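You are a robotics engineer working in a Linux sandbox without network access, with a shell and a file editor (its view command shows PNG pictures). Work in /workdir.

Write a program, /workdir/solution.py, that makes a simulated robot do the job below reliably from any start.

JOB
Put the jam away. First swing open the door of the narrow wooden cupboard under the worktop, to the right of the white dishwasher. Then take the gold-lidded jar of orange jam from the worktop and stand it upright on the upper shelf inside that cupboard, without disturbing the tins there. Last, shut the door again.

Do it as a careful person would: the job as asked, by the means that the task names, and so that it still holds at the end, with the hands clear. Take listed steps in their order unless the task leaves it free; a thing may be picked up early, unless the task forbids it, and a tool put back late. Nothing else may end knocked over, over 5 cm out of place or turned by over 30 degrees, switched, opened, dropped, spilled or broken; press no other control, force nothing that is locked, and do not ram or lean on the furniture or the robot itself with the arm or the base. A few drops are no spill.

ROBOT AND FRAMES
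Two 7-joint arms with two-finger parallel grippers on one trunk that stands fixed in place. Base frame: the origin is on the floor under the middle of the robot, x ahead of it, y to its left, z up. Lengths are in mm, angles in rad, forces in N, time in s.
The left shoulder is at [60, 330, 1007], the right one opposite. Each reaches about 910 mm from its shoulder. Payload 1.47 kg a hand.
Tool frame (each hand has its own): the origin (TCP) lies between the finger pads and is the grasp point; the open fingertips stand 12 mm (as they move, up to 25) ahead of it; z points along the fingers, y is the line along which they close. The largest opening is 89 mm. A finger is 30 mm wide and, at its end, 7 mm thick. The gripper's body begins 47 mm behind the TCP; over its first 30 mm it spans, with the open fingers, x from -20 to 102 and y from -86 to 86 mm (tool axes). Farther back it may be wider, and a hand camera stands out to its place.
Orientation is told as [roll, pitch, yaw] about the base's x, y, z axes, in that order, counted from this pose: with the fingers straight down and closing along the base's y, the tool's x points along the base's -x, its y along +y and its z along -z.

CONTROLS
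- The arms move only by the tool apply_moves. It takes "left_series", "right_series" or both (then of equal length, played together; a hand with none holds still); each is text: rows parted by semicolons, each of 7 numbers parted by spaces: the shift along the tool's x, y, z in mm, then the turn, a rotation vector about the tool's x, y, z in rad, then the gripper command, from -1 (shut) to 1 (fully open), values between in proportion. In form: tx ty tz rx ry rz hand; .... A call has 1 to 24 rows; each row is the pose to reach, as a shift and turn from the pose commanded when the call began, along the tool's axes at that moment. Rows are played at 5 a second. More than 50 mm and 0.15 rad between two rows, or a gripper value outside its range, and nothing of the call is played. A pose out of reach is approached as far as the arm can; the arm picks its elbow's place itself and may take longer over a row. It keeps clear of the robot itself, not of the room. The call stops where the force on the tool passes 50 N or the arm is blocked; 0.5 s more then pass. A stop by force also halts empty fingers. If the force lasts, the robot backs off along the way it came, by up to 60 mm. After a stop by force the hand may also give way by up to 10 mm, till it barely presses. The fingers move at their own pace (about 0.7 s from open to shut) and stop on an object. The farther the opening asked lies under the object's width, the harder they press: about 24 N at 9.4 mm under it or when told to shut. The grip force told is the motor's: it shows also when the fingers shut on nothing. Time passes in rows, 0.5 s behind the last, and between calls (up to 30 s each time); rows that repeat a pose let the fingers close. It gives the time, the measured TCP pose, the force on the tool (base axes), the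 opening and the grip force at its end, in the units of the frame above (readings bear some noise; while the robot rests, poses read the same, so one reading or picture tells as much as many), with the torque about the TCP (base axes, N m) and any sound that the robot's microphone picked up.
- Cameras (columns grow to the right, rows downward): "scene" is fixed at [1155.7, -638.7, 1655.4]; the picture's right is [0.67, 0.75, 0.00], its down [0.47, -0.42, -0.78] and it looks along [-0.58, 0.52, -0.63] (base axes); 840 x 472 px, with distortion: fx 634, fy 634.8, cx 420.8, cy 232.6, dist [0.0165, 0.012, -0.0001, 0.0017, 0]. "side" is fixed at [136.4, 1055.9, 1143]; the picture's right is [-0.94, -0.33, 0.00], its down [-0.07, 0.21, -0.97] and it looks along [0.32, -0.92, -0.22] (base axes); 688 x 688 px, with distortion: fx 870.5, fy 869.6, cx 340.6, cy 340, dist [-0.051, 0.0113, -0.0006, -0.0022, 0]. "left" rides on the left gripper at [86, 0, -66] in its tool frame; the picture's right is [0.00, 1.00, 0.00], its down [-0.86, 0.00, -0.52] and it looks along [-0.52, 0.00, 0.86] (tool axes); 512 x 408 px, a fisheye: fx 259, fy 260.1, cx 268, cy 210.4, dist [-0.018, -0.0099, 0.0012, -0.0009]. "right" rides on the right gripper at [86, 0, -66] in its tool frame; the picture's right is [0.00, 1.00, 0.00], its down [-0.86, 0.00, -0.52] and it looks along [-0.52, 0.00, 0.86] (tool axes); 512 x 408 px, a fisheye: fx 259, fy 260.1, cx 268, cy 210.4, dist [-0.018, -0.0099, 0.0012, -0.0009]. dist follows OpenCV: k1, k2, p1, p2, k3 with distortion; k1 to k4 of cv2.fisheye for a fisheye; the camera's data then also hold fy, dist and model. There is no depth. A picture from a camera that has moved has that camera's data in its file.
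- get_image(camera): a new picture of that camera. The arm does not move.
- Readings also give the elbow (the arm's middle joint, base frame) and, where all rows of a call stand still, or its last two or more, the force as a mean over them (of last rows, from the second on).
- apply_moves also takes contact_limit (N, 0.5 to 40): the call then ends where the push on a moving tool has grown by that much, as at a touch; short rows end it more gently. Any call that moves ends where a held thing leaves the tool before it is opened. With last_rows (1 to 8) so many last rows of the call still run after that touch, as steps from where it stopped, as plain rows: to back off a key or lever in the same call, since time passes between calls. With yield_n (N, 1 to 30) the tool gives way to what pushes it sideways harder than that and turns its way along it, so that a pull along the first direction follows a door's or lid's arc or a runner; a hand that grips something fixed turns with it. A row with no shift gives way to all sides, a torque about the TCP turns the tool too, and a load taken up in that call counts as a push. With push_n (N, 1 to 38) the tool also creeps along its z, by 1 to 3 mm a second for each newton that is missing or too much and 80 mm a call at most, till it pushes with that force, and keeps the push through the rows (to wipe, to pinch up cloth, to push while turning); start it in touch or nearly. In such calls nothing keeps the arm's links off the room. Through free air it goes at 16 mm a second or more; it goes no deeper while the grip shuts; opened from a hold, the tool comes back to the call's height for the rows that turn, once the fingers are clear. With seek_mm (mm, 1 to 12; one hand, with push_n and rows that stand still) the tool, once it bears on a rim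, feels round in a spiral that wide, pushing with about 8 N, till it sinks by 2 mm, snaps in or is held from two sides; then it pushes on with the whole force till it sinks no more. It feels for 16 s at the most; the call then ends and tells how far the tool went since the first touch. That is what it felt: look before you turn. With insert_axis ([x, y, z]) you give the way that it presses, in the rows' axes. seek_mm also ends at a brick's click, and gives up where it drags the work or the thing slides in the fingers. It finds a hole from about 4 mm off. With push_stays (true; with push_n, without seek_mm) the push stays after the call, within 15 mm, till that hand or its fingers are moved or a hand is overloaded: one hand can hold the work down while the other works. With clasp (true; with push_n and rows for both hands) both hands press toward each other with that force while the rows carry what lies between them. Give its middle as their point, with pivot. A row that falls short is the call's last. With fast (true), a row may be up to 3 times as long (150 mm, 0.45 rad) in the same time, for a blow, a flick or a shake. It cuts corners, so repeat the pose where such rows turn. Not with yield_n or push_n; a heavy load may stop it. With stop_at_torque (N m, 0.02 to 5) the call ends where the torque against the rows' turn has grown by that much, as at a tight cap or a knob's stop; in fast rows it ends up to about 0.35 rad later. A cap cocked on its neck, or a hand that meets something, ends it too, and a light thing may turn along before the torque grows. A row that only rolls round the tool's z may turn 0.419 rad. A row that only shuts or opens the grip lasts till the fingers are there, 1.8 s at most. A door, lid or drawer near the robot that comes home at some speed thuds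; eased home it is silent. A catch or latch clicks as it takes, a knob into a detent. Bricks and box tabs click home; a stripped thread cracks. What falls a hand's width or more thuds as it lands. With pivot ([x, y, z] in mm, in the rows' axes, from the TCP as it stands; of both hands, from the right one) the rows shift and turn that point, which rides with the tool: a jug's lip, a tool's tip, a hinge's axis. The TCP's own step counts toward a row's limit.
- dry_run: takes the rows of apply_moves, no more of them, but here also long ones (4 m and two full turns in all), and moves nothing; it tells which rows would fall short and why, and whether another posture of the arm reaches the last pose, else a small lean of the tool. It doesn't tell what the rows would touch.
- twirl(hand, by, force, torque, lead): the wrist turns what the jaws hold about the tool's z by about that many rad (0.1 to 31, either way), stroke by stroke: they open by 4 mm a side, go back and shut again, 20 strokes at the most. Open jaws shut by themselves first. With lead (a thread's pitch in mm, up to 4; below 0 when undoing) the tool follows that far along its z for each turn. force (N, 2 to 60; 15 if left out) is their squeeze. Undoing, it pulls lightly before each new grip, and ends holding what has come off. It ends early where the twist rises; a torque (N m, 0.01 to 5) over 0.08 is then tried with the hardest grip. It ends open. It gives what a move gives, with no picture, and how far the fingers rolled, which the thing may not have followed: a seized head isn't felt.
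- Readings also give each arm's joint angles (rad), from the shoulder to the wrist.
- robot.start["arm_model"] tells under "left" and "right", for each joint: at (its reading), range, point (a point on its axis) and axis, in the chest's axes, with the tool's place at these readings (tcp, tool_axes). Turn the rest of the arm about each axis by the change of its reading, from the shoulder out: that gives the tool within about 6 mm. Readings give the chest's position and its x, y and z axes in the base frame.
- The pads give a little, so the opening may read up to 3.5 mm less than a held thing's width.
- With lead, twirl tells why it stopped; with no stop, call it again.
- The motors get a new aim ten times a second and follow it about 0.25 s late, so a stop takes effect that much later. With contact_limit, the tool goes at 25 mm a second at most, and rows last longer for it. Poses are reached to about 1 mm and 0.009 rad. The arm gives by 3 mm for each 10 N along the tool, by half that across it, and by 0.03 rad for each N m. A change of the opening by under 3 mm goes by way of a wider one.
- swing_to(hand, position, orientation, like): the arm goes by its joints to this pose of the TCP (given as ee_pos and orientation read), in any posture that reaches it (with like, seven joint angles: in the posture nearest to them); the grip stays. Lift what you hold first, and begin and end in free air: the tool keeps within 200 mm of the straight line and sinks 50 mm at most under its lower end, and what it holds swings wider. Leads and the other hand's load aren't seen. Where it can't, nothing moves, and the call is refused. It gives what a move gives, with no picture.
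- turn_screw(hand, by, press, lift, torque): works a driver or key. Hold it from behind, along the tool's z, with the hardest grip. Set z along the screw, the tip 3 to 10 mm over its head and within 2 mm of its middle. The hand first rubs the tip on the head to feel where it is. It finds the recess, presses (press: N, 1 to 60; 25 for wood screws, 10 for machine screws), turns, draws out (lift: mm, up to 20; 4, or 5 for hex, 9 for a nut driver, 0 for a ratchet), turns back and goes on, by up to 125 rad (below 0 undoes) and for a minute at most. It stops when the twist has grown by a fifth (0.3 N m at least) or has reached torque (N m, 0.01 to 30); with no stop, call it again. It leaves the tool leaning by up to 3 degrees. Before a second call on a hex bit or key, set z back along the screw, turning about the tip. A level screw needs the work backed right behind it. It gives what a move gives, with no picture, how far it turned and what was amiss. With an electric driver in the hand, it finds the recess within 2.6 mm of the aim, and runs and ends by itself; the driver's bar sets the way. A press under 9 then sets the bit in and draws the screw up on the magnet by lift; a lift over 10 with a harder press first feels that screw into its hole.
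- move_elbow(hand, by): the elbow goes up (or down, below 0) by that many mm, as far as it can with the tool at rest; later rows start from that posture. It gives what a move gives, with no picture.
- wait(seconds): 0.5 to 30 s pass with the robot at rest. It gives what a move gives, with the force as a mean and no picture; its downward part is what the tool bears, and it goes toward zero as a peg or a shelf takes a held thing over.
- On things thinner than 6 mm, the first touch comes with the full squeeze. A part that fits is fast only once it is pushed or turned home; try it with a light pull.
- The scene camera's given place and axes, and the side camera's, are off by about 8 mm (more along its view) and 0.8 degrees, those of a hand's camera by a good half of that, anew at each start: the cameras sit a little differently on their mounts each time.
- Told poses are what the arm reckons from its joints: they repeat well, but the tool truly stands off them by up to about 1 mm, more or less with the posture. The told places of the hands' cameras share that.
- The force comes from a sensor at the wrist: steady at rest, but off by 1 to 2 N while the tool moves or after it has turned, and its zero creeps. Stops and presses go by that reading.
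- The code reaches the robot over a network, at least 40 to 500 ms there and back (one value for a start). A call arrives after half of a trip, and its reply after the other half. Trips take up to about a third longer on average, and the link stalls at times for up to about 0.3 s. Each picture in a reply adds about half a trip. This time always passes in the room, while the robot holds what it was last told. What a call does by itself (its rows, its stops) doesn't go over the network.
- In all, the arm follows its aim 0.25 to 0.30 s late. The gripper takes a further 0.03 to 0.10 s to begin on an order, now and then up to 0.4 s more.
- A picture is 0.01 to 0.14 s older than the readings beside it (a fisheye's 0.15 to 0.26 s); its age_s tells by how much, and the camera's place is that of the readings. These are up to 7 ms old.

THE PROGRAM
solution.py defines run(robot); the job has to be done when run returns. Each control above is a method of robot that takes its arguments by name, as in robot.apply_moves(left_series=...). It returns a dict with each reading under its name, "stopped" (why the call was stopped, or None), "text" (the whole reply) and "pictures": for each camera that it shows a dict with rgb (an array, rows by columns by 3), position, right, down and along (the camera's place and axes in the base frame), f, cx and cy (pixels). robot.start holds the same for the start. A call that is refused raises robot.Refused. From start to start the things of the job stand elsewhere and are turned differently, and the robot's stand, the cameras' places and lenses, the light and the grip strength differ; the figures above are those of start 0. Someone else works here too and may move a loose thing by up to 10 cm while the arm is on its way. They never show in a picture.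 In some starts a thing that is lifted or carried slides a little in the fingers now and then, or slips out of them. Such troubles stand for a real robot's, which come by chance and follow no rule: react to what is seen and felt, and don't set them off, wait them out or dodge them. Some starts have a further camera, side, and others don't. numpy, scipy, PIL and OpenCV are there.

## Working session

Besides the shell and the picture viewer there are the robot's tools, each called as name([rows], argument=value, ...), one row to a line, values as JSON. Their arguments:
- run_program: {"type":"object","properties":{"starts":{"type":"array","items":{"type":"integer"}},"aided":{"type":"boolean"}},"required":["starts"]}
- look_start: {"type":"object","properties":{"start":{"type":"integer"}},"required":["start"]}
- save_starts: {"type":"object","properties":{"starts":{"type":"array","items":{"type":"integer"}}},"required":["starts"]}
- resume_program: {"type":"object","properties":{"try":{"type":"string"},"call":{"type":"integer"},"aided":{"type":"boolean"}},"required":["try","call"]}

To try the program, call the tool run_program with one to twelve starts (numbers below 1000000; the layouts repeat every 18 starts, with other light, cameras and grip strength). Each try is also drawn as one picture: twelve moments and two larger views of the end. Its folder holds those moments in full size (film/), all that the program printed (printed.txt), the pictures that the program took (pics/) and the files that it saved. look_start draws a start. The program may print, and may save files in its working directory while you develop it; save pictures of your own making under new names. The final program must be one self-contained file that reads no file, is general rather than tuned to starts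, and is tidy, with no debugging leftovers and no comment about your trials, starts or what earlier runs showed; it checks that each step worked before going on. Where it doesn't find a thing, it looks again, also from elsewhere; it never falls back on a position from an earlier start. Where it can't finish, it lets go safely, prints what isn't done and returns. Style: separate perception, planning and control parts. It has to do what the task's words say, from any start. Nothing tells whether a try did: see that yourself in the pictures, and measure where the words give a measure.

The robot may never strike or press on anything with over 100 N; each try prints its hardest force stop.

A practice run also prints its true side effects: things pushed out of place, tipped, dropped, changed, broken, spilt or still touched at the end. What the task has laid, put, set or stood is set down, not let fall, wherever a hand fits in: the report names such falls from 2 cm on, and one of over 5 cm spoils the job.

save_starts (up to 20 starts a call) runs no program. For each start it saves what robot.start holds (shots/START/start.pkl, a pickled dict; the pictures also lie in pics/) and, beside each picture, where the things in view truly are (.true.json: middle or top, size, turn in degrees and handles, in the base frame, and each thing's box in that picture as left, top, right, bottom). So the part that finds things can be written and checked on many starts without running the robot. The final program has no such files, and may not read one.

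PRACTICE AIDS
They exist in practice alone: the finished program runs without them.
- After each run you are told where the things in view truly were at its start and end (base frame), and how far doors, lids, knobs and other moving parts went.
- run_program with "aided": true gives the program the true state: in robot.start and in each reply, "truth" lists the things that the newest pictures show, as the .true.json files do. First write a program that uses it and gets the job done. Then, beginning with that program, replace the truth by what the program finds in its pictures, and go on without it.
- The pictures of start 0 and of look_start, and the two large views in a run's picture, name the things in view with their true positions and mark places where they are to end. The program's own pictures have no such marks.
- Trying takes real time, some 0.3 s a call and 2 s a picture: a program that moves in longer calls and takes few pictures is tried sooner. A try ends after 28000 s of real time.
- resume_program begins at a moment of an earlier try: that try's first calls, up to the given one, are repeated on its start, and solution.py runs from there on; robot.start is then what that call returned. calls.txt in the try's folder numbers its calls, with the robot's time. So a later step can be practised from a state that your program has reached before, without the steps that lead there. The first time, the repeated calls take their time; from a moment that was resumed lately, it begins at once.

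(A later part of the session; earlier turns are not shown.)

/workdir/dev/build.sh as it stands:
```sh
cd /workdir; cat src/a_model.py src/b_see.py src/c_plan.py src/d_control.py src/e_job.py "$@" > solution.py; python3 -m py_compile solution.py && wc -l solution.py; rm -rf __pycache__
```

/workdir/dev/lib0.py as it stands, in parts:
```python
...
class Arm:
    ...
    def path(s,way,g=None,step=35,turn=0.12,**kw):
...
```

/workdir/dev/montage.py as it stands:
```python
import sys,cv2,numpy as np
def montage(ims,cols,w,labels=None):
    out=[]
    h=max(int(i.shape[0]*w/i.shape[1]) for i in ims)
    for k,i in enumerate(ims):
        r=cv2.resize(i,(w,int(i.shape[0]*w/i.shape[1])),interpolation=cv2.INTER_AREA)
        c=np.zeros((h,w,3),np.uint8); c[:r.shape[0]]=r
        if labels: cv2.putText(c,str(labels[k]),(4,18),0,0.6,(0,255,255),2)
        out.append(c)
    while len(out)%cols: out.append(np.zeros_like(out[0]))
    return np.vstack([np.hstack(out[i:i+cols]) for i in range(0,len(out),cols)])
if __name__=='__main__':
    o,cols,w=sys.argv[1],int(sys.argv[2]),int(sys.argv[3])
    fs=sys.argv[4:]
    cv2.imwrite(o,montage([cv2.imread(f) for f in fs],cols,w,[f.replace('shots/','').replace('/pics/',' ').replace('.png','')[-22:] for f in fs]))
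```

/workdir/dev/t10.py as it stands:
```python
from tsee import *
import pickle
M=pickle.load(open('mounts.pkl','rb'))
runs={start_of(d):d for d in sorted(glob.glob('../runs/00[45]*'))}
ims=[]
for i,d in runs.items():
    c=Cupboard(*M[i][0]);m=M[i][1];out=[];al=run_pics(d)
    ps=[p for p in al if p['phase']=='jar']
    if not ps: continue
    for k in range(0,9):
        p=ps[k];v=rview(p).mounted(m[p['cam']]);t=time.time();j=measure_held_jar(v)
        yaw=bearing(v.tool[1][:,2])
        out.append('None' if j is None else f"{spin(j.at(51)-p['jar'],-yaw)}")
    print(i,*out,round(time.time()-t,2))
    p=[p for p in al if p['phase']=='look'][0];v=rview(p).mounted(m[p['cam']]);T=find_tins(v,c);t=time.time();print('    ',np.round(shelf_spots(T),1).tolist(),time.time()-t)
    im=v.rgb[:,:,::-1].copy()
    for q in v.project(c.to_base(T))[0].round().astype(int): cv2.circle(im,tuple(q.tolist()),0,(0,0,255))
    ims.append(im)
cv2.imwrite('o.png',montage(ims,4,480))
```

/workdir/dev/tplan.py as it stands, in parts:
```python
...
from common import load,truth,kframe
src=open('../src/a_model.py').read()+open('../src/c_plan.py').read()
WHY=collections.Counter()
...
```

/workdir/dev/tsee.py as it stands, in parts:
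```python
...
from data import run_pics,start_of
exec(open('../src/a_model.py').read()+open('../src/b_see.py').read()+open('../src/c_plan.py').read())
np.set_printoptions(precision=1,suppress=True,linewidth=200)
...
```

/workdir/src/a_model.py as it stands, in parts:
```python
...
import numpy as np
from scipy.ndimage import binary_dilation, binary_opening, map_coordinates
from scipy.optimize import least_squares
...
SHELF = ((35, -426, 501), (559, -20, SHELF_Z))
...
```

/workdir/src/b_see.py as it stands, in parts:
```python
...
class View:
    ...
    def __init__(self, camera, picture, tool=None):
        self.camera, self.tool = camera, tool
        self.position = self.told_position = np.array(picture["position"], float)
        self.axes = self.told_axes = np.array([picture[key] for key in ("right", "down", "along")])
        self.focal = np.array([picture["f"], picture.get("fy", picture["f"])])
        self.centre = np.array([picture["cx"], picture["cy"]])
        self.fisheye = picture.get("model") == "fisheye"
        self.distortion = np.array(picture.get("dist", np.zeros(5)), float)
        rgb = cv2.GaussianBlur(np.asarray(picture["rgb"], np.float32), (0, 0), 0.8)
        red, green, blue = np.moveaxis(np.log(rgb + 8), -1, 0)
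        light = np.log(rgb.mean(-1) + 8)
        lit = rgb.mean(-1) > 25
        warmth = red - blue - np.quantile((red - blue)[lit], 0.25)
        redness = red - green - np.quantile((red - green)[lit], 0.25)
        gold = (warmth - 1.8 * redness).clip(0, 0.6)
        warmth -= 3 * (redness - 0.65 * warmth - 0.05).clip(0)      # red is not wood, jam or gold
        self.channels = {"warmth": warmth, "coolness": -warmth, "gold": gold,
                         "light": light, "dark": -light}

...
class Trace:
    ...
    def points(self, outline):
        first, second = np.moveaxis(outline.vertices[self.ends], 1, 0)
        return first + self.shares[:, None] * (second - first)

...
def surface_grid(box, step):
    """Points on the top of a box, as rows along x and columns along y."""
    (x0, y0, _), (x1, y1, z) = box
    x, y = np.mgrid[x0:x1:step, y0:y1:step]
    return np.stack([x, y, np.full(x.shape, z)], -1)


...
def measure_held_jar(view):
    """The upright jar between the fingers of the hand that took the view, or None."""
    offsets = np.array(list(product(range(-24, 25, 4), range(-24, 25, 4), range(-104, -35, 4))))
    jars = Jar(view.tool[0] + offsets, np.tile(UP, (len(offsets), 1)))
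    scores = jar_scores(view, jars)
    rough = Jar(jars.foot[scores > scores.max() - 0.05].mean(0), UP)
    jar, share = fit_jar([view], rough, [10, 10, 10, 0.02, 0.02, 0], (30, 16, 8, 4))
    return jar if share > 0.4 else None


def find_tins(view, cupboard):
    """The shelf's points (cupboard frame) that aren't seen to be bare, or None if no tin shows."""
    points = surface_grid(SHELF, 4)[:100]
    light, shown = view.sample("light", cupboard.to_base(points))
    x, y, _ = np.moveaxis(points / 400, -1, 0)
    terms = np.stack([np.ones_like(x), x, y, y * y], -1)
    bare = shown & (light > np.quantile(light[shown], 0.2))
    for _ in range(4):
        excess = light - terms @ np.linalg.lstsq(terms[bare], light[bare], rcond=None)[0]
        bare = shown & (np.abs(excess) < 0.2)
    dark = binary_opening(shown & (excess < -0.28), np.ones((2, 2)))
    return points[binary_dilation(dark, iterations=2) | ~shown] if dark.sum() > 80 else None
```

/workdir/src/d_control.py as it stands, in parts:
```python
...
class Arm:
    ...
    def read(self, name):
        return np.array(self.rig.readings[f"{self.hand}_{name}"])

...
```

View /workdir/dev/o.png

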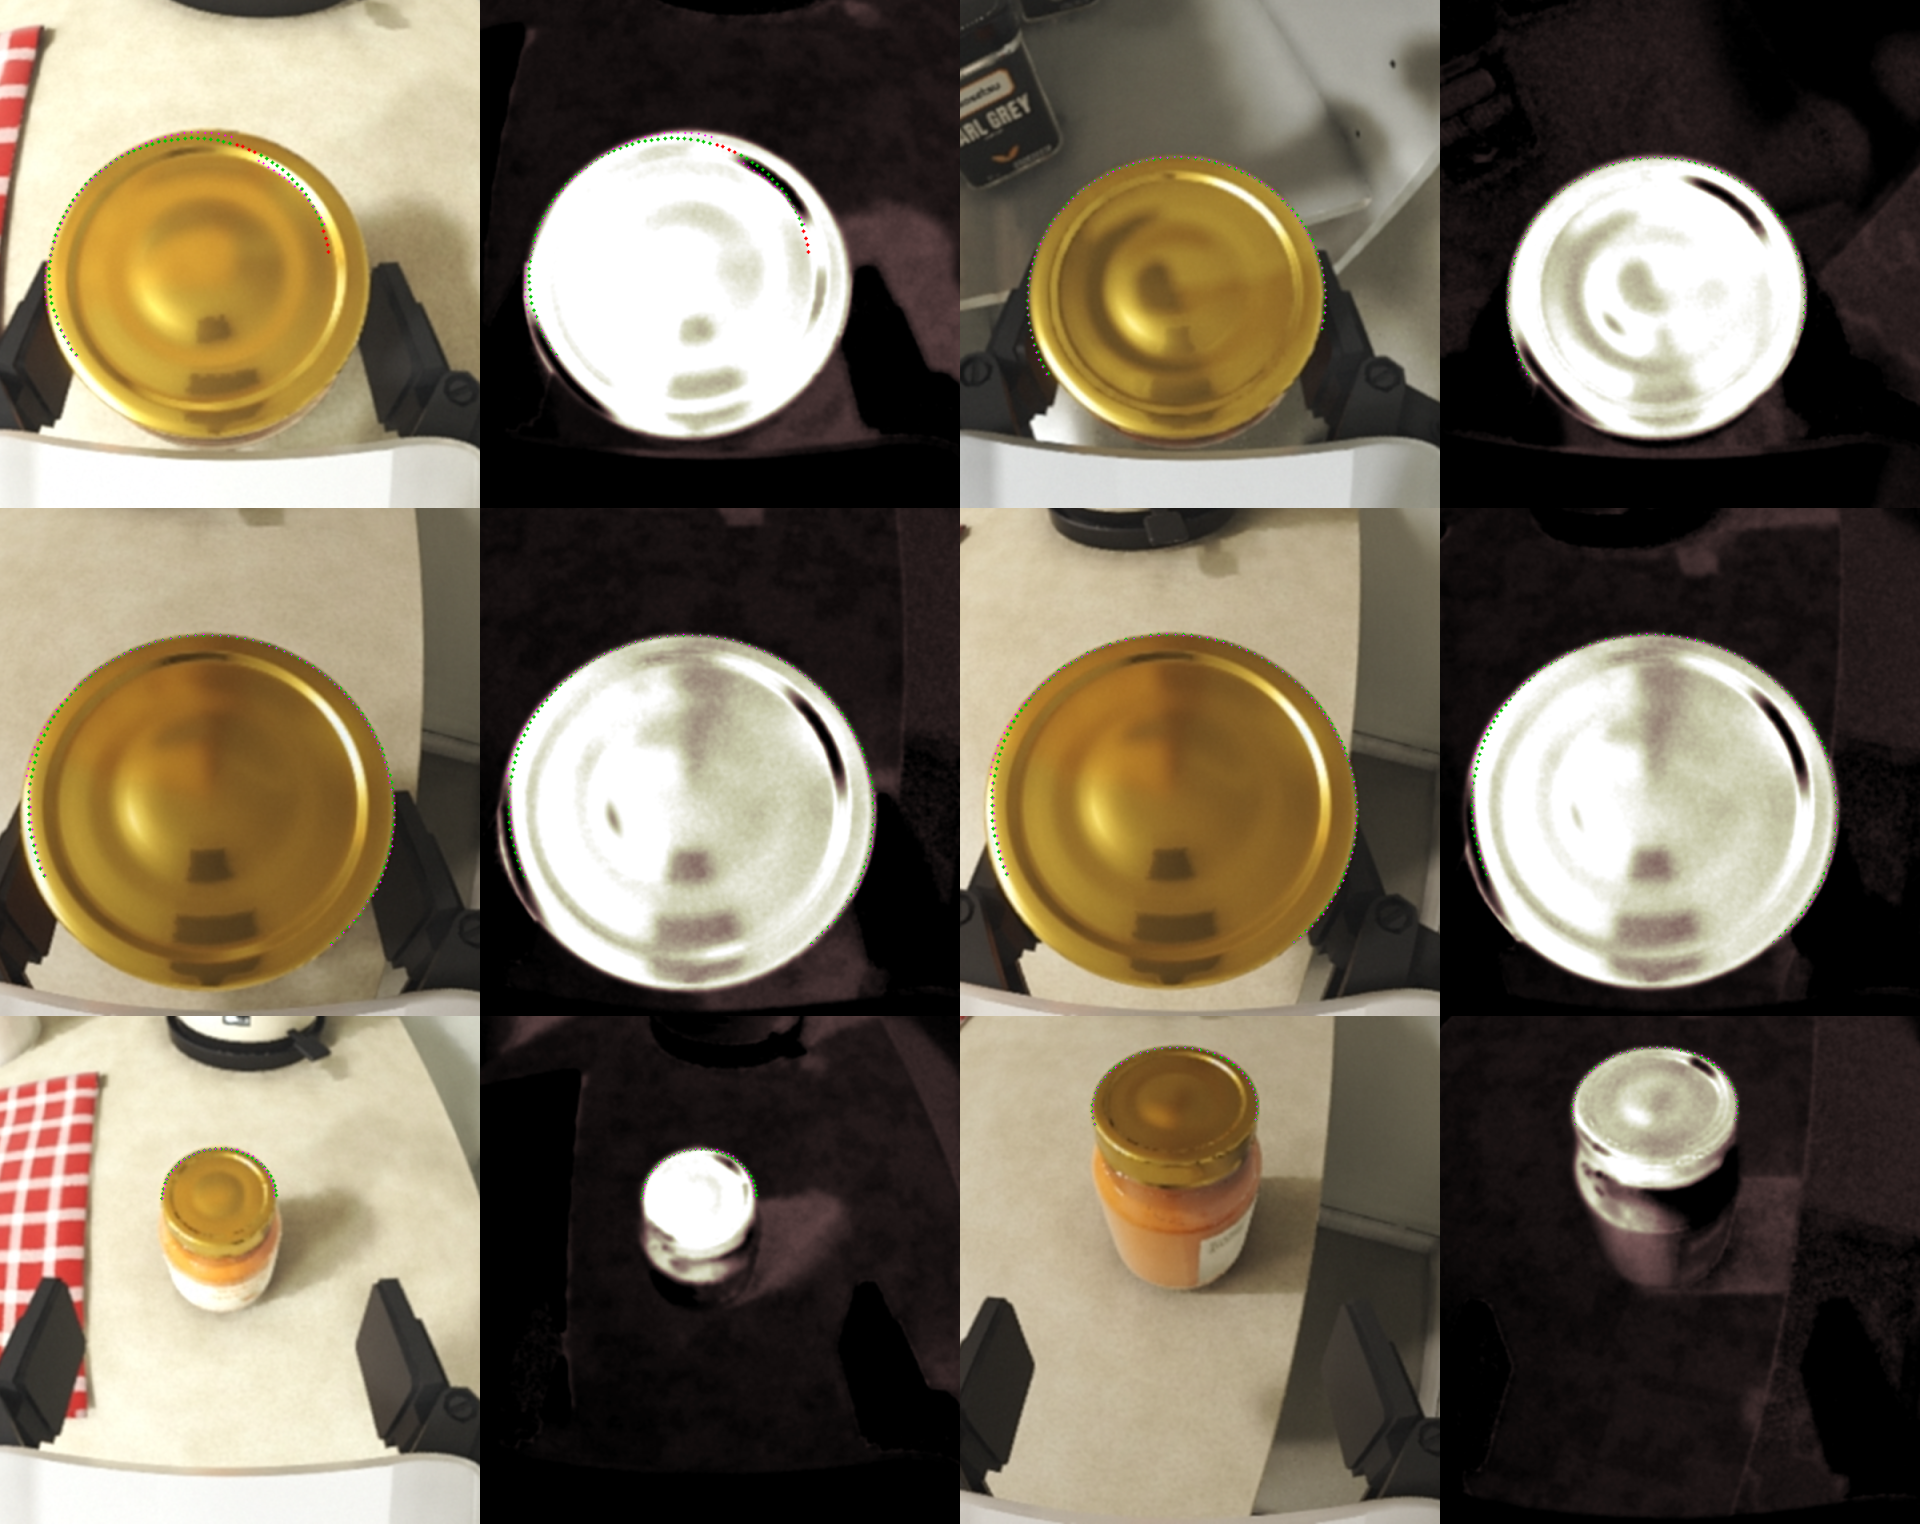

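```bash
cd /workdir/dev; python3 - <<'E'
b=open('../src/b_see.py').read()
b=b.replace('''        gold = (warmth - 1.8 * redness).clip(0, 0.6)
''','''        gold = (warmth - 1.8 * redness).clip(0, 0.6)
        gold = np.where(rgb[..., 0] > 220, grey_closing(gold, 11), gold)        # fill in glints
''')
b=b.replace("[10, 10, 10, 0.02, 0.02, 0]","[10, 10, 10, 0, 0, 0]")
b=b.replace("points = surface_grid(SHELF, 4)[:100]","points = surface_grid(SHELF, 4)[:100, 4:-4]")
b=b.replace('''    dark = binary_opening(shown & (excess < -0.28), np.ones((2, 2)))
    return points[binary_dilation(dark, iterations=2) | ~shown] if dark.sum() > 80 else None
''','''    limit = min(-0.22, 0.45 * np.quantile(excess[shown], 0.01))
    dark = binary_opening(shown & (excess < limit), np.ones((2, 2)))
    return points[binary_dilation(dark, np.ones((3, 3))) | ~shown] if dark.sum() > 80 else None
''')
open('../src/b_see.py','w').write(b)
a=open('../src/a_model.py').read()
a=a.replace("binary_opening, map_coordinates","binary_opening, grey_closing, map_coordinates")
open('../src/a_model.py','w').write(a)
E
sed -i 's/range(0,9)/range(2,8)/' t10.py; OMP_NUM_THREADS=1 python3 t10.py | cut -c1-200; sh build.sh dev/log.py
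```

```text
1 [ 1.3 -0.3  0.3] [ 1.8 -0.4 -0.9] [ 1.7  0.1 -0.4] [ 1.3 -0.7 -0. ] [ 1.7 -1.3  0.1] [ 1.4 -1.3  0.3] 0.12
     [[96.0, -280.0, -0.5, 0.5], [96.0, -280.0, -0.3, 0.3], [96.0, -280.0, 0.0, 0.0], [96.0, -280.0, 0.3, 0.3], [96.0, -220.0, -0.5, 0.5], [96.0, -220.0, -0.3, 0.3], [96.0, -220.0, 0.0, 0.0], [96.0, -
10 [-1.   0.8 -0.1] [-0.7  0.8 -0.4] [-0.2  1.2 -1. ] [-0.8  0.2 -0.7] [-0.7 -0.1 -0.8] [-0.5  0.  -0.3] 0.11
     [[96.0, -280.0, -0.5, 0.5], [96.0, -280.0, -0.3, 0.3], [96.0, -280.0, 0.0, 0.0], [96.0, -280.0, 0.3, 0.3], [96.0, -220.0, -0.5, 0.5], [96.0, -220.0, -0.3, 0.3], [96.0, -220.0, 0.0, 0.0], [96.0, -
13 [ 0.  -1.6  0.5] [ 0.6 -1.9  0.3] [ 0.6 -2.1 -0.8] [-1.3 -1.3  0. ] [-0.8 -1.4 -0.1] [ 0.2 -1.4  0.3] 0.1
     [[96.0, -340.0, -0.5, 0.8], [96.0, -325.0, -0.3, 1.0], [96.0, -305.0, 0.0, 0.5], [96.0, -300.0, 0.3, 1.3], [80.0, -220.0, -0.5, 6.6], [80.0, -220.0, -0.3, 6.3], [80.0, -220.0, 0.0, 6.0], [80.0, -
14 [-0.7 -0.4 -0.5] [-0.4 -0.6 -0.7] [-1.4 -0.4 -0.8] [-0.6 -0.8 -0.8] [-1.   0.1 -0.7] [-1.2  0.1 -0.5] 0.11
     [[96.0, -280.0, -0.5, 0.5], [96.0, -280.0, -0.3, 0.3], [96.0, -280.0, 0.0, 0.0], [96.0, -280.0, 0.3, 0.3], [96.0, -220.0, -0.5, 0.5], [96.0, -220.0, -0.3, 0.3], [96.0, -220.0, 0.0, 0.0], [96.0, -
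15 [-1.6  0.4 -0.3] [-0.3  0.3 -0.1] [-0.6 -0.1 -0.6] [-0.4 -0.2 -0.9] [-1.1 -0.6 -0.4] [-0.5 -0.8  0.2] 0.11
     [[96.0, -335.0, -0.5, 0.8], [96.0, -320.0, -0.3, 0.7], [96.0, -305.0, 0.0, 0.3], [96.0, -295.0, 0.3, 1.0], [88.0, -140.0, -0.5, 4.2], [80.0, -140.0, -0.3, 3.3], [88.0, -130.0, 0.0, 2.5], [80.0, -
4 [-3.3  0.4 -2.2] [-2.8  0.2 -3.4] [-3.1  0.7 -2.2] [-0.4 -3.5 -1.1] [-0.4 -3.8 -1.1] [ 0.1 -3.5 -1.5] 0.1
     [[80.0, -345.0, -0.5, 2.3], [96.0, -330.0, -0.3, 1.4], [88.0, -315.0, 0.0, 1.8], [96.0, -305.0, 0.3, 1.9], [96.0, -130.0, -0.5, 6.1], [80.0, -130.0, -0.3, 5.1], [80.0, -120.0, 0.0, 4.1], [88.0, -
8 [1.5 0.9 0.2] [1.4 1.1 0.6] [ 0.1  1.5 -0.5] [ 0.5  1.1 -0.1] [ 0.6  1.2 -0.3] [-0.6  0.5  0.8] 0.17
     [[96.0, -280.0, -0.5, 0.5], [96.0, -280.0, -0.3, 0.3], [96.0, -280.0, 0.0, 0.0], [96.0, -280.0, 0.3, 0.3], [96.0, -220.0, -0.5, 0.5], [96.0, -220.0, -0.3, 0.3], [96.0, -220.0, 0.0, 0.0], [96.0, -
9 [-0.3 -1.2 -0.2] [-0.  -1.5 -0.3] [ 0.6 -1.6 -0.7] [ 0.2 -0.9 -1.2] [ 0.7 -1.2 -0.8] [ 0.  -0.8 -0.1] 0.11
     [[80.0, -345.0, -0.3, 4.8], [88.0, -325.0, 0.0, 3.6], [88.0, -315.0, 0.3, 4.7]] 0.12622952461242676
1339 solution.py
```

run_program(starts=[0,2,3,5,6,7,11,12,16,17], aided=true)

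```text
start 0: the program crashed; ended at 133 s after 56 calls; force stops 0; side effects: none; picture: runs/007_start0/film.png
truly, at the start (base frame, mm): end cupboard door middle [674.0, 51.0, 509.0], turned to 0.0 degrees (shut 0.0, open 108.0); apricot jam jar middle [821.0, -144.0, 951.0], turned 13.0 degrees
truly, at the end (base frame, mm): end cupboard door middle [441.0, 286.0, 509.0], turned to 94.9 degrees (shut 0.0, open 108.0); apricot jam jar middle [821.0, -144.0, 951.0], turned 13.0 degrees; top end cupboard shelf top [962.0, 52.0, 519.0], turned -90.0 degrees; lid middle [821.0, -144.0, 999.0], turned 13.0 degrees; kettle switch middle [1033.0, -38.0, 938.0], turned to 0.0 degrees (shut 0.0, open 14.0); kettle middle [1130.0, -14.0, 1014.0], turned -90.0 degrees; tea towel middle [880.0, 282.0, 903.0], its own corners [[706.0, 384.0, 901.0], [708.0, 379.0, 903.0], [714.0, 381.0, 904.0], [719.0, 381.0, 906.0]], 26% lying open; kettle base middle [1130.0, 18.0, 911.0], turned -90.0 degrees; kettle lid middle [1131.0, 14.0, 1115.0], turned to -0.0 degrees (shut 0.0, open 82.0); lid middle [831.0, 74.0, 626.0], turned -77.0 degrees
truly, parts that move: end cupboard door turns from 0 (shut) to 108 (open) degrees: 0 at the start, 0 to 95.4 on the way, 94.9 at the end; light switch rocker turns from -7 (shut) to 7 (open) degrees: 7 at the start, 7 to 7 on the way, 7 at the end; dishwasher start button slides from 0 (shut) to 2 (open) mm: -0 at the start, -0 to -0 on the way, -0 at the end; kettle switch turns from 0 (shut) to 14 (open) degrees: 0 at the start, 0 to 0 on the way, 0 at the end; kettle lid turns from 0 (shut) to 82 (open) degrees: -0 at the start, -0 to -0 on the way, -0 at the end
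Traceback (most recent call last):
  File "solution.py", line 1301, in run
    job.attempt(step)
    ~~~~~~~~~~~^^^^^^
  File "solution.py", line 1132, in attempt
    return step()
  File "solution.py", line 1240, in put_jar_away
    self.stand_jar(self.take_jar())
                   ~~~~~~~~~~~~~^^
  File "solution.py", line 1332, in g
    r=f(*a,**k)
  File "solution.py", line 1263, in take_jar
    route = self.jar_routes()[route.number]
            ~~~~~~~~~~~~~~~~~^^^^^^^^^^^^^^
TypeError: list indices must be integers or slices, not NoneType

start 2: the program crashed; ended at 145 s after 48 calls; force stops 0; side effects: none; picture: runs/007_start2/film.png
truly, at the start (base frame, mm): end cupboard door middle [624.0, 1.0, 509.0], turned to 0.0 degrees (shut 0.0, open 108.0); apricot jam jar middle [775.0, 30.0, 951.0], turned -119.0 degrees; lid middle [775.0, 30.0, 999.0], turned -119.0 degrees
truly, at the end (base frame, mm): end cupboard door middle [391.0, 235.0, 509.0], turned to 94.7 degrees (shut 0.0, open 108.0); apricot jam jar middle [775.0, 30.0, 951.0], turned -119.0 degrees; lid middle [775.0, 30.0, 999.0], turned -119.0 degrees; tea towel middle [830.0, 232.0, 903.0], its own corners [[656.0, 334.0, 901.0], [658.0, 329.0, 903.0], [664.0, 331.0, 904.0], [669.0, 331.0, 906.0]], 26% lying open; kettle switch middle [983.0, -88.0, 938.0], turned to 0.0 degrees (shut 0.0, open 14.0); dishwasher start button middle [607.0, 290.0, 771.0], slid to -0.0 (shut 0.0, open 2.0); lid middle [774.0, 24.0, 626.0], turned -77.0 degrees; kettle middle [1080.0, -64.0, 1014.0], turned -90.0 degrees; kettle base middle [1080.0, -32.0, 911.0], turned -90.0 degrees; kettle lid middle [1081.0, -36.0, 1115.0], turned to -0.0 degrees (shut 0.0, open 82.0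)
truly, parts that move: end cupboard door turns from 0 (shut) to 108 (open) degrees: 0 at the start, 0 to 95.2 on the way, 94.7 at the end; dishwasher start button slides from 0 (shut) to 2 (open) mm: -0 at the start, -0 to -0 on the way, -0 at the end; kettle switch turns from 0 (shut) to 14 (open) degrees: 0 at the start, 0 to 0 on the way, 0 at the end; kettle lid turns from 0 (shut) to 82 (open) degrees: -0 at the start, -0 to -0 on the way, -0 at the end
Traceback (most recent call last):
  File "solution.py", line 1301, in run
    job.attempt(step)
    ~~~~~~~~~~~^^^^^^
  File "solution.py", line 1132, in attempt
    return step()
  File "solution.py", line 1240, in put_jar_away
    self.stand_jar(self.take_jar())
                   ~~~~~~~~~~~~~^^
  File "solution.py", line 1332, in g
    r=f(*a,**k)
  File "solution.py", line 1263, in take_jar
    route = self.jar_routes()[route.number]
            ~~~~~~~~~~~~~~~~~^^^^^^^^^^^^^^
TypeError: list indices must be integers or slices, not NoneType

start 3: the program crashed; ended at 140 s after 57 calls; force stops 0; side effects: none; picture: runs/007_start3/film.png
truly, at the start (base frame, mm): end cupboard door middle [624.0, 1.0, 509.0], turned to 0.0 degrees (shut 0.0, open 108.0); apricot jam jar middle [656.0, -187.0, 951.0], turned 93.0 degrees; lid middle [656.0, -187.0, 999.0], turned 93.0 degrees
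truly, at the end (base frame, mm): end cupboard door middle [391.0, 234.0, 509.0], turned to 94.5 degrees (shut 0.0, open 108.0); apricot jam jar middle [656.0, -187.0, 951.0], turned 93.0 degrees; top end cupboard shelf top [912.0, 2.0, 519.0], turned -90.0 degrees; lid middle [656.0, -187.0, 999.0], turned 93.0 degrees; kettle switch middle [983.0, -87.0, 938.0], turned to 0.0 degrees (shut 0.0, open 14.0)
truly, parts that move: end cupboard door turns from 0 (shut) to 108 (open) degrees: 0 at the start, 0 to 94.6 on the way, 94.5 at the end; dishwasher start button slides from 0 (shut) to 2 (open) mm: -0 at the start, -0 to -0 on the way, -0 at the end; kettle switch turns from 0 (shut) to 14 (open) degrees: 0 at the start, 0 to 0 on the way, 0 at the end; kettle lid turns from 0 (shut) to 82 (open) degrees: -0 at the start, -0 to -0 on the way, -0 at the end
Traceback (most recent call last):
  File "solution.py", line 1301, in run
    job.attempt(step)
    ~~~~~~~~~~~^^^^^^
  File "solution.py", line 1132, in attempt
    return step()
  File "solution.py", line 1240, in put_jar_away
    self.stand_jar(self.take_jar())
                   ~~~~~~~~~~~~~^^
  File "solution.py", line 1332, in g
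    r=f(*a,**k)
  File "solution.py", line 1263, in take_jar
    route = self.jar_routes()[route.number]
            ~~~~~~~~~~~~~~~~~^^^^^^^^^^^^^^
TypeError: list indices must be integers or slices, not NoneType

start 5: the program crashed; ended at 132 s after 53 calls; force stops 0; side effects: none; picture: runs/007_start5/film.png
truly, at the start (base frame, mm): end cupboard door middle [513.0, -87.0, 509.0], turned to 0.0 degrees (shut 0.0, open 108.0); apricot jam jar middle [631.0, -187.0, 951.0], turned -66.0 degrees; lid middle [631.0, -187.0, 999.0], turned -66.0 degrees
truly, at the end (base frame, mm): end cupboard door middle [514.0, 245.0, 509.0], turned to 95.1 degrees (shut 0.0, open 108.0); apricot jam jar middle [631.0, -187.0, 951.0], turned -66.0 degrees; top end cupboard shelf top [717.0, -290.0, 519.0], turned -135.0 degrees; lid middle [631.0, -187.0, 999.0], turned -66.0 degrees; kettle switch middle [704.0, -404.0, 938.0], turned to 0.0 degrees (shut 0.0, open 14.0); tea towel middle [821.0, -69.0, 903.0], its own corners [[770.0, 126.0, 901.0], [768.0, 122.0, 903.0], [774.0, 118.0, 904.0], [778.0, 115.0, 906.0]], 26% lying open; kettle middle [790.0, -455.0, 1014.0], turned -135.0 degrees; kettle base middle [812.0, -433.0, 911.0], turned -135.0 degrees; kettle lid middle [810.0, -435.0, 1115.0], turned to -0.0 degrees (shut 0.0, open 82.0); lid middle [626.0, -276.0, 626.0], turned -121.0 degrees
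truly, parts that move: end cupboard door turns from 0 (shut) to 108 (open) degrees: 0 at the start, 0 to 95.6 on the way, 95.1 at the end; kettle switch turns from 0 (shut) to 14 (open) degrees: 0 at the start, 0 to 0 on the way, 0 at the end; dishwasher start button slides from 0 (shut) to 2 (open) mm: -0 at the start, -0 to -0 on the way, -0 at the end; kettle lid turns from 0 (shut) to 82 (open) degrees: -0 at the start, -0 to -0 on the way, -0 at the end
Traceback (most recent call last):
  File "solution.py", line 1301, in run
    job.attempt(step)
    ~~~~~~~~~~~^^^^^^
  File "solution.py", line 1132, in attempt
    return step()
  File "solution.py", line 1240, in put_jar_away
    self.stand_jar(self.take_jar())
                   ~~~~~~~~~~~~~^^
  File "solution.py", line 1332, in g
    r=f(*a,**k)
  File "solution.py", line 1263, in take_jar
    route = self.jar_routes()[route.number]
            ~~~~~~~~~~~~~~~~~^^^^^^^^^^^^^^
TypeError: list indices must be integers or slices, not NoneType

start 6: the program crashed; ended at 129 s after 55 calls; force stops 0; side effects: none; picture: runs/007_start6/film.png
truly, at the start (base frame, mm): end cupboard door middle [624.0, 1.0, 509.0], turned to 0.0 degrees (shut 0.0, open 108.0); apricot jam jar middle [719.0, -103.0, 951.0], turned -55.0 degrees; lid middle [719.0, -103.0, 999.0], turned -55.0 degrees
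truly, at the end (base frame, mm): end cupboard door middle [391.0, 235.0, 509.0], turned to 94.6 degrees (shut 0.0, open 108.0); apricot jam jar middle [719.0, -103.0, 951.0], turned -55.0 degrees; top end cupboard shelf top [912.0, 2.0, 519.0], turned -90.0 degrees; lid middle [719.0, -103.0, 999.0], turned -55.0 degrees; kettle switch middle [983.0, -88.0, 938.0], turned to 0.0 degrees (shut 0.0, open 14.0); tea towel middle [830.0, 232.0, 903.0], its own corners [[656.0, 334.0, 901.0], [658.0, 329.0, 903.0], [664.0, 331.0, 904.0], [669.0, 331.0, 906.0]], 26% lying open; dishwasher start button middle [607.0, 290.0, 771.0], slid to -0.0 (shut 0.0, open 2.0)
truly, parts that move: end cupboard door turns from 0 (shut) to 108 (open) degrees: 0 at the start, 0 to 95.1 on the way, 94.6 at the end; dishwasher start button slides from 0 (shut) to 2 (open) mm: -0 at the start, -0 to -0 on the way, -0 at the end; kettle switch turns from 0 (shut) to 14 (open) degrees: 0 at the start, 0 to 0 on the way, 0 at the end
Traceback (most recent call last):
  File "solution.py", line 1301, in run
    job.attempt(step)
    ~~~~~~~~~~~^^^^^^
  File "solution.py", line 1132, in attempt
    return step()
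  File "solution.py", line 1240, in put_jar_away
    self.stand_jar(self.take_jar())
                   ~~~~~~~~~~~~~^^
  File "solution.py", line 1332, in g
    r=f(*a,**k)
  File "solution.py", line 1263, in take_jar
    route = self.jar_routes()[route.number]
            ~~~~~~~~~~~~~~~~~^^^^^^^^^^^^^^
TypeError: list indices must be integers or slices, not NoneType

start 7: the program crashed; ended at 159 s after 71 calls; force stops 0; side effects: none; picture: runs/007_start7/film.png
truly, at the start (base frame, mm): end cupboard door middle [654.0, -299.0, 509.0], turned to 0.0 degrees (shut 0.0, open 108.0); apricot jam jar middle [552.0, -478.0, 951.0], turned 89.0 degrees; lid middle [552.0, -478.0, 999.0], turned 89.0 degrees
truly, at the end (base frame, mm): end cupboard door middle [656.0, 32.0, 509.0], turned to 95.1 degrees (shut 0.0, open 108.0); apricot jam jar middle [552.0, -478.0, 951.0], turned 89.0 degrees; lid middle [552.0, -478.0, 999.0], turned 89.0 degrees; kettle switch middle [846.0, -616.0, 938.0], turned to 0.0 degrees (shut 0.0, open 14.0)
truly, parts that move: end cupboard door turns from 0 (shut) to 108 (open) degrees: 0 at the start, 0 to 95.1 on the way, 95.1 at the end; dishwasher start button slides from 0 (shut) to 2 (open) mm: -0 at the start, -0 to -0 on the way, -0 at the end; kettle switch turns from 0 (shut) to 14 (open) degrees: 0 at the start, 0 to 0 on the way, 0 at the end
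Traceback (most recent call last):
  File "solution.py", line 1301, in run
    job.attempt(step)
    ~~~~~~~~~~~^^^^^^
  File "solution.py", line 1132, in attempt
    return step()
  File "solution.py", line 1240, in put_jar_away
    self.stand_jar(self.take_jar())
                   ~~~~~~~~~~~~~^^
  File "solution.py", line 1332, in g
    r=f(*a,**k)
  File "solution.py", line 1263, in take_jar
    route = self.jar_routes()[route.number]
            ~~~~~~~~~~~~~~~~~^^^^^^^^^^^^^^
TypeError: list indices must be integers or slices, not NoneType

start 11: the program crashed; ended at 116 s after 50 calls; force stops 0; side effects: none; picture: runs/007_start11/film.png
truly, at the start (base frame, mm): end cupboard door middle [624.0, 1.0, 509.0], turned to 0.0 degrees (shut 0.0, open 108.0); apricot jam jar middle [633.0, 6.0, 951.0], turned -75.0 degrees; lid middle [633.0, 6.0, 999.0], turned -75.0 degrees
truly, at the end (base frame, mm): end cupboard door middle [391.0, 235.0, 509.0], turned to 94.6 degrees (shut 0.0, open 108.0); apricot jam jar middle [633.0, 6.0, 951.0], turned -75.0 degrees; lid middle [633.0, 6.0, 999.0], turned -75.0 degrees; dishwasher start button middle [607.0, 290.0, 771.0], slid to -0.0 (shut 0.0, open 2.0); tea towel middle [830.0, 232.0, 903.0], its own corners [[656.0, 334.0, 901.0], [658.0, 329.0, 903.0], [664.0, 331.0, 904.0], [669.0, 331.0, 906.0]], 26% lying open
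truly, parts that move: end cupboard door turns from 0 (shut) to 108 (open) degrees: 0 at the start, 0 to 95.3 on the way, 94.6 at the end; dishwasher start button slides from 0 (shut) to 2 (open) mm: -0 at the start, -0 to -0 on the way, -0 at the end
Traceback (most recent call last):
  File "solution.py", line 1301, in run
    job.attempt(step)
    ~~~~~~~~~~~^^^^^^
  File "solution.py", line 1132, in attempt
    return step()
  File "solution.py", line 1240, in put_jar_away
    self.stand_jar(self.take_jar())
                   ~~~~~~~~~~~~~^^
  File "solution.py", line 1332, in g
    r=f(*a,**k)
  File "solution.py", line 1263, in take_jar
    route = self.jar_routes()[route.number]
            ~~~~~~~~~~~~~~~~~^^^^^^^^^^^^^^
TypeError: list indices must be integers or slices, not NoneType

start 12: the program crashed; ended at 147 s after 67 calls; force stops 0; side effects: none; picture: runs/007_start12/film.png
truly, at the start (base frame, mm): end cupboard door middle [654.0, -299.0, 509.0], turned to 0.0 degrees (shut 0.0, open 108.0); apricot jam jar middle [553.0, -416.0, 951.0], turned -13.0 degrees; lid middle [553.0, -416.0, 999.0], turned -13.0 degrees
truly, at the end (base frame, mm): end cupboard door middle [655.0, 32.0, 509.0], turned to 95.0 degrees (shut 0.0, open 108.0); apricot jam jar middle [553.0, -416.0, 951.0], turned -13.0 degrees; top end cupboard shelf top [859.0, -502.0, 519.0], turned -135.0 degrees; lid middle [553.0, -416.0, 999.0], turned -13.0 degrees; kettle switch middle [846.0, -616.0, 938.0], turned to 0.0 degrees (shut 0.0, open 14.0)
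truly, parts that move: end cupboard door turns from 0 (shut) to 108 (open) degrees: 0 at the start, 0 to 95.5 on the way, 95 at the end; dishwasher start button slides from 0 (shut) to 2 (open) mm: -0 at the start, -0 to -0 on the way, -0 at the end; kettle switch turns from 0 (shut) to 14 (open) degrees: 0 at the start, 0 to 0 on the way, 0 at the end
Traceback (most recent call last):
  File "solution.py", line 1301, in run
    job.attempt(step)
    ~~~~~~~~~~~^^^^^^
  File "solution.py", line 1132, in attempt
    return step()
  File "solution.py", line 1240, in put_jar_away
    self.stand_jar(self.take_jar())
                   ~~~~~~~~~~~~~^^
  File "solution.py", line 1332, in g
    r=f(*a,**k)
  File "solution.py", line 1263, in take_jar
    route = self.jar_routes()[route.number]
            ~~~~~~~~~~~~~~~~~^^^^^^^^^^^^^^
TypeError: list indices must be integers or slices, not NoneType

start 16: the program ran to its end; ended at 156 s after 55 calls; force stops 0; side effects: none; picture: runs/007_start16/film.png
truly, at the start (base frame, mm): end cupboard door middle [724.0, 1.0, 509.0], turned to 0.0 degrees (shut 0.0, open 108.0); apricot jam jar middle [785.0, -134.0, 951.0], turned 133.0 degrees
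truly, at the end (base frame, mm): end cupboard door middle [491.0, 234.0, 509.0], turned to 94.6 degrees (shut 0.0, open 108.0); apricot jam jar middle [785.0, -134.0, 951.0], turned 133.0 degrees; lid middle [785.0, -134.0, 999.0], turned 133.0 degrees; dishwasher start button middle [707.0, 290.0, 771.0], slid to -0.0 (shut 0.0, open 2.0); tea towel middle [930.0, 231.0, 903.0], its own corners [[756.0, 334.0, 901.0], [758.0, 329.0, 903.0], [764.0, 331.0, 904.0], [769.0, 331.0, 906.0]], 26% lying open
truly, parts that move: end cupboard door turns from 0 (shut) to 108 (open) degrees: 0 at the start, 0 to 95.1 on the way, 94.6 at the end; dishwasher start button slides from 0 (shut) to 2 (open) mm: -0 at the start, -0 to -0 on the way, -0 at the end
Trying again: neither arm has a free way from the jar to the shelf.
Trying again: neither arm has a free way from the jar to the shelf.
Trying again: neither arm has a free way from the jar to the shelf.
Trying again: neither arm has a free way from the jar to the shelf.
Trying again: neither arm has a free way from the jar to the shelf.
Stopped: neither arm has a free way from the jar to the shelf.  Not done: standing the jar there, shutting the door.

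start 17: the program crashed; ended at 129 s after 59 calls; force stops 0; side effects: none; picture: runs/007_start17/film.png
truly, at the start (base frame, mm): end cupboard door middle [513.0, -87.0, 509.0], turned to 0.0 degrees (shut 0.0, open 108.0); apricot jam jar middle [627.0, -233.0, 951.0], turned 156.0 degrees; lid middle [627.0, -233.0, 999.0], turned 156.0 degrees
truly, at the end (base frame, mm): end cupboard door middle [515.0, 245.0, 509.0], turned to 95.2 degrees (shut 0.0, open 108.0); apricot jam jar middle [627.0, -233.0, 951.0], turned 156.0 degrees; lid middle [627.0, -233.0, 999.0], turned 156.0 degrees; kettle switch middle [704.0, -404.0, 938.0], turned to 0.0 degrees (shut 0.0, open 14.0); tea towel middle [821.0, -69.0, 903.0], its own corners [[770.0, 126.0, 901.0], [768.0, 122.0, 903.0], [774.0, 118.0, 904.0], [778.0, 115.0, 906.0]], 26% lying open; kettle middle [790.0, -455.0, 1014.0], turned -135.0 degrees; kettle base middle [812.0, -433.0, 911.0], turned -135.0 degrees; kettle lid middle [810.0, -435.0, 1115.0], turned to -0.0 degrees (shut 0.0, open 82.0); lid middle [571.0, -113.0, 626.0], turned -121.0 degrees; lid middle [651.0, -265.0, 626.0], turned -135.0 degrees; dishwasher start button middle [705.0, 130.0, 771.0], slid to -0.0 (shut 0.0, open 2.0); tea tin middle [571.0, -113.0, 575.0], turned -121.0 degrees
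truly, parts that move: end cupboard door turns from 0 (shut) to 108 (open) degrees: 0 at the start, 0 to 95.2 on the way, 95.2 at the end; kettle switch turns from 0 (shut) to 14 (open) degrees: 0 at the start, 0 to 0 on the way, 0 at the end; dishwasher start button slides from 0 (shut) to 2 (open) mm: -0 at the start, -0 to -0 on the way, -0 at the end; kettle lid turns from 0 (shut) to 82 (open) degrees: -0 at the start, -0 to -0 on the way, -0 at the end
Traceback (most recent call last):
  File "solution.py", line 1301, in run
    job.attempt(step)
    ~~~~~~~~~~~^^^^^^
  File "solution.py", line 1132, in attempt
    return step()
  File "solution.py", line 1240, in put_jar_away
    self.stand_jar(self.take_jar())
                   ~~~~~~~~~~~~~^^
  File "solution.py", line 1332, in g
    r=f(*a,**k)
  File "solution.py", line 1263, in take_jar
    route = self.jar_routes()[route.number]
            ~~~~~~~~~~~~~~~~~^^^^^^^^^^^^^^
TypeError: list indices must be integers or slices, not NoneType
```

```bash
cd /workdir; sed -n '/def rank/,/def joint_path/p' src/c_plan.py; grep -v '^  #' runs/007_start16/log.txt | cut -c1-400; grep -h shelf_spots runs/007*/log.txt | cut -c1-250; cd dev; python3 - <<'E'
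import glob,re,cv2,os
from montage import montage
ims=[];lab=[]
for d in sorted(glob.glob('../runs/007*')):
    fs=[p for p in sorted(glob.glob(d+'/pics/*.png')) if not os.path.basename(p).startswith('000_')]
    ph=''
    for l in open(d+'/log.txt'):
        if l.startswith('=='): ph=l.split()[1]
        if 'get_image' in l:
            p=fs.pop(0)
            if ph=='inspect_shelf': ims.append(cv2.imread(p));lab.append(d[-7:])
cv2.imwrite('o.png',montage(ims,5,380,lab))
E
```

```text
    def rank(self, routes, posture):
        """This arm's feasible routes, best first, each with a posture to begin it in."""
        routes = [replace(route, number=number) for number, route in enumerate(routes)
                  if route.hand == self.hand]
        routes *= max(self.SAMPLES // len(routes), 12)
        seeds = self.random.uniform(self.arm.low, self.arm.high, (len(routes), 7))
        seeds[::7] = posture
        starts, miss = self.arm.reach(seeds, np.array([route["come"][0] for route in routes]), 25)
        starts = wrap(starts)
        usable = np.flatnonzero((miss < 0.5) & (self.arm.slack(starts) > 0.1))
        if not len(usable):
            return []
        costs = self._play([routes[index] for index in usable], starts[usable])
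        costs += 0.2 * np.linalg.norm(starts[usable] - posture, axis=1)
        costs += 0.25 * np.linalg.norm((starts[usable] - self.arm.at)[:, :3], axis=1)
        ranked = [replace(routes[index], cost=routes[index].cost + cost, posture=starts[index])
                  for index, cost in zip(usable, costs) if np.isfinite(cost)]
        return sorted(ranked, key=lambda route: route.cost)

    def allows(self, route, posture):
        return np.isfinite(self._play([route], np.array([posture]))[0])

    def joint_path(self, start, goal):
== survey
-> fit_cupboard ([706.9604, 226.4603, 0.0124, 0.0], {'left': [-2.0351, -0.0895, -3.2522, -0.0014, -0.0007, -0.0002], 'right': [-1.253, 0.533, -5.8956, -0.0007, 0.0046, -0.0069], 'scene': [-4.4261, 11.2016, -22.0687, -0.0007, 0.002, -0.0042], 'side': [-10.152, 14.3641, -30.2517, -0.0028, -0.0183, -0.0037]})
-> find_jar Jar(foot=array([ 777.96, -125.11,  900.44]), axis=array([0., 0., 1.]))
== swing_by_handle
-> allows True
-> bring_arm left 0.4 [ 0.12 -0.54 -0.57  1.81 -0.29  1.79 -2.01]
-> allows True
-> bring_arm right 5.9 [ 2.26 -0.97 -1.26  1.67 -1.14  1.61 -2.23]
-> measure_door 0.1
-> fit_cupboard ([712.8205, 225.2226, 0.0063, 0.0], {'left': [-1.4003, -0.4525, -3.3237, 0.0047, 0.002, -0.0056], 'right': [-0.8457, -0.1369, -5.866, 0.0034, 0.006, -0.0103], 'scene': [-7.4694, 8.2992, -26.2165, 0.001, 0.0012, -0.0046], 'side': [-13.0906, 14.3811, -30.9353, -0.0032, -0.0189, -0.0069]})
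-> measure_door 26.5
== swing_by_edge
-> allows True
-> bring_arm right 2.0 [ 0.7   0.15 -0.35  1.58  0.05  1.43 -0.76]
-> measure_door 26.9
-> measure_door 94.8
== inspect_shelf
-> allows True
-> bring_arm right 1.3 [ 0.28  0.17  0.5   1.95 -1.66  0.83  1.97]
-> shelf_spots [[96.0, -280.0, -0.5, 0.5], [96.0, -280.0, -0.3, 0.3], [96.0, -280.0, 0.0, 0.0], [96.0, -280.0, 0.3, 0.3], [96.0, -220.0, -0.5, 0.6], [96.0, -220.0, -0.3, 0.4], [96.0, -220.0, 0.0, 0.0], [96.0, -220.0, 0.3, 0.3]]
== take_jar
== back_off
Trying again: neither arm has a free way from the jar to the shelf.
== take_jar
== back_off
Trying again: neither arm has a free way from the jar to the shelf.
== take_jar
== back_off
Trying again: neither arm has a free way from the jar to the shelf.
== take_jar
== back_off
Trying again: neither arm has a free way from the jar to the shelf.
== take_jar
== back_off
Trying again: neither arm has a free way from the jar to the shelf.
== take_jar
== back_off
Stopped: neither arm has a free way from the jar to the shelf.  Not done: standing the jar there, shutting the door.
-> shelf_spots [[96.0, -335.0, -0.5, 0.6], [96.0, -320.0, -0.3, 0.7], [96.0, -305.0, 0.0, 0.3], [96.0, -295.0, 0.3, 1.0], [88.0, -140.0, -0.5, 4.7], [80.0, -140.0, -0.3, 3.6], [80.0, -130.0, 0.0, 2.5], [80.0, -120.0, 0.3, 2.4]]
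-> shelf_spots [[80.0, -340.0, -0.3, 3.8], [96.0, -325.0, 0.0, 3.1], [88.0, -315.0, 0.3, 4.7]]
-> shelf_spots [[96.0, -280.0, -0.5, 0.5], [96.0, -280.0, -0.3, 0.3], [96.0, -280.0, 0.0, 0.0], [96.0, -280.0, 0.3, 0.3], [96.0, -220.0, -0.5, 0.5], [96.0, -220.0, -0.3, 0.3], [96.0, -220.0, 0.0, 0.0], [96.0, -220.0, 0.3, 0.3]]
-> shelf_spots [[96.0, -280.0, -0.5, 0.5], [96.0, -280.0, -0.3, 0.3], [96.0, -280.0, 0.0, 0.0], [96.0, -280.0, 0.3, 0.3], [96.0, -220.0, -0.5, 0.6], [96.0, -220.0, -0.3, 0.4], [96.0, -220.0, 0.0, 0.0], [96.0, -220.0, 0.3, 0.3]]
-> shelf_spots [[80.0, -330.0, 0.0, 5.5], [88.0, -315.0, 0.3, 4.5]]
-> shelf_spots [[96.0, -340.0, -0.5, 1.0], [96.0, -325.0, -0.3, 0.8], [96.0, -305.0, 0.0, 0.6], [96.0, -300.0, 0.3, 1.3], [80.0, -140.0, -0.5, 4.8], [80.0, -140.0, -0.3, 4.3], [80.0, -130.0, 0.0, 3.0], [80.0, -120.0, 0.3, 3.1]]
-> shelf_spots [[96.0, -280.0, -0.5, 0.5], [96.0, -280.0, -0.3, 0.3], [96.0, -280.0, 0.0, 0.0], [96.0, -280.0, 0.3, 0.3], [96.0, -220.0, -0.5, 0.5], [96.0, -220.0, -0.3, 0.3], [96.0, -220.0, 0.0, 0.0], [96.0, -220.0, 0.3, 0.3]]
-> shelf_spots [[96.0, -280.0, -0.5, 0.5], [96.0, -280.0, -0.3, 0.3], [96.0, -280.0, 0.0, 0.0], [96.0, -280.0, 0.3, 0.3], [96.0, -220.0, -0.5, 0.5], [96.0, -220.0, -0.3, 0.3], [96.0, -220.0, 0.0, 0.0], [96.0, -220.0, 0.3, 0.3]]
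-> shelf_spots [[96.0, -280.0, -0.5, 0.5], [96.0, -280.0, -0.3, 0.3], [96.0, -280.0, 0.0, 0.0], [96.0, -280.0, 0.3, 0.3], [96.0, -220.0, -0.5, 0.5], [96.0, -220.0, -0.3, 0.3], [96.0, -220.0, 0.0, 0.0], [96.0, -220.0, 0.3, 0.3]]
-> shelf_spots [[80.0, -345.0, -0.3, 5.8], [80.0, -325.0, 0.0, 3.9], [88.0, -315.0, 0.3, 4.5]]
```

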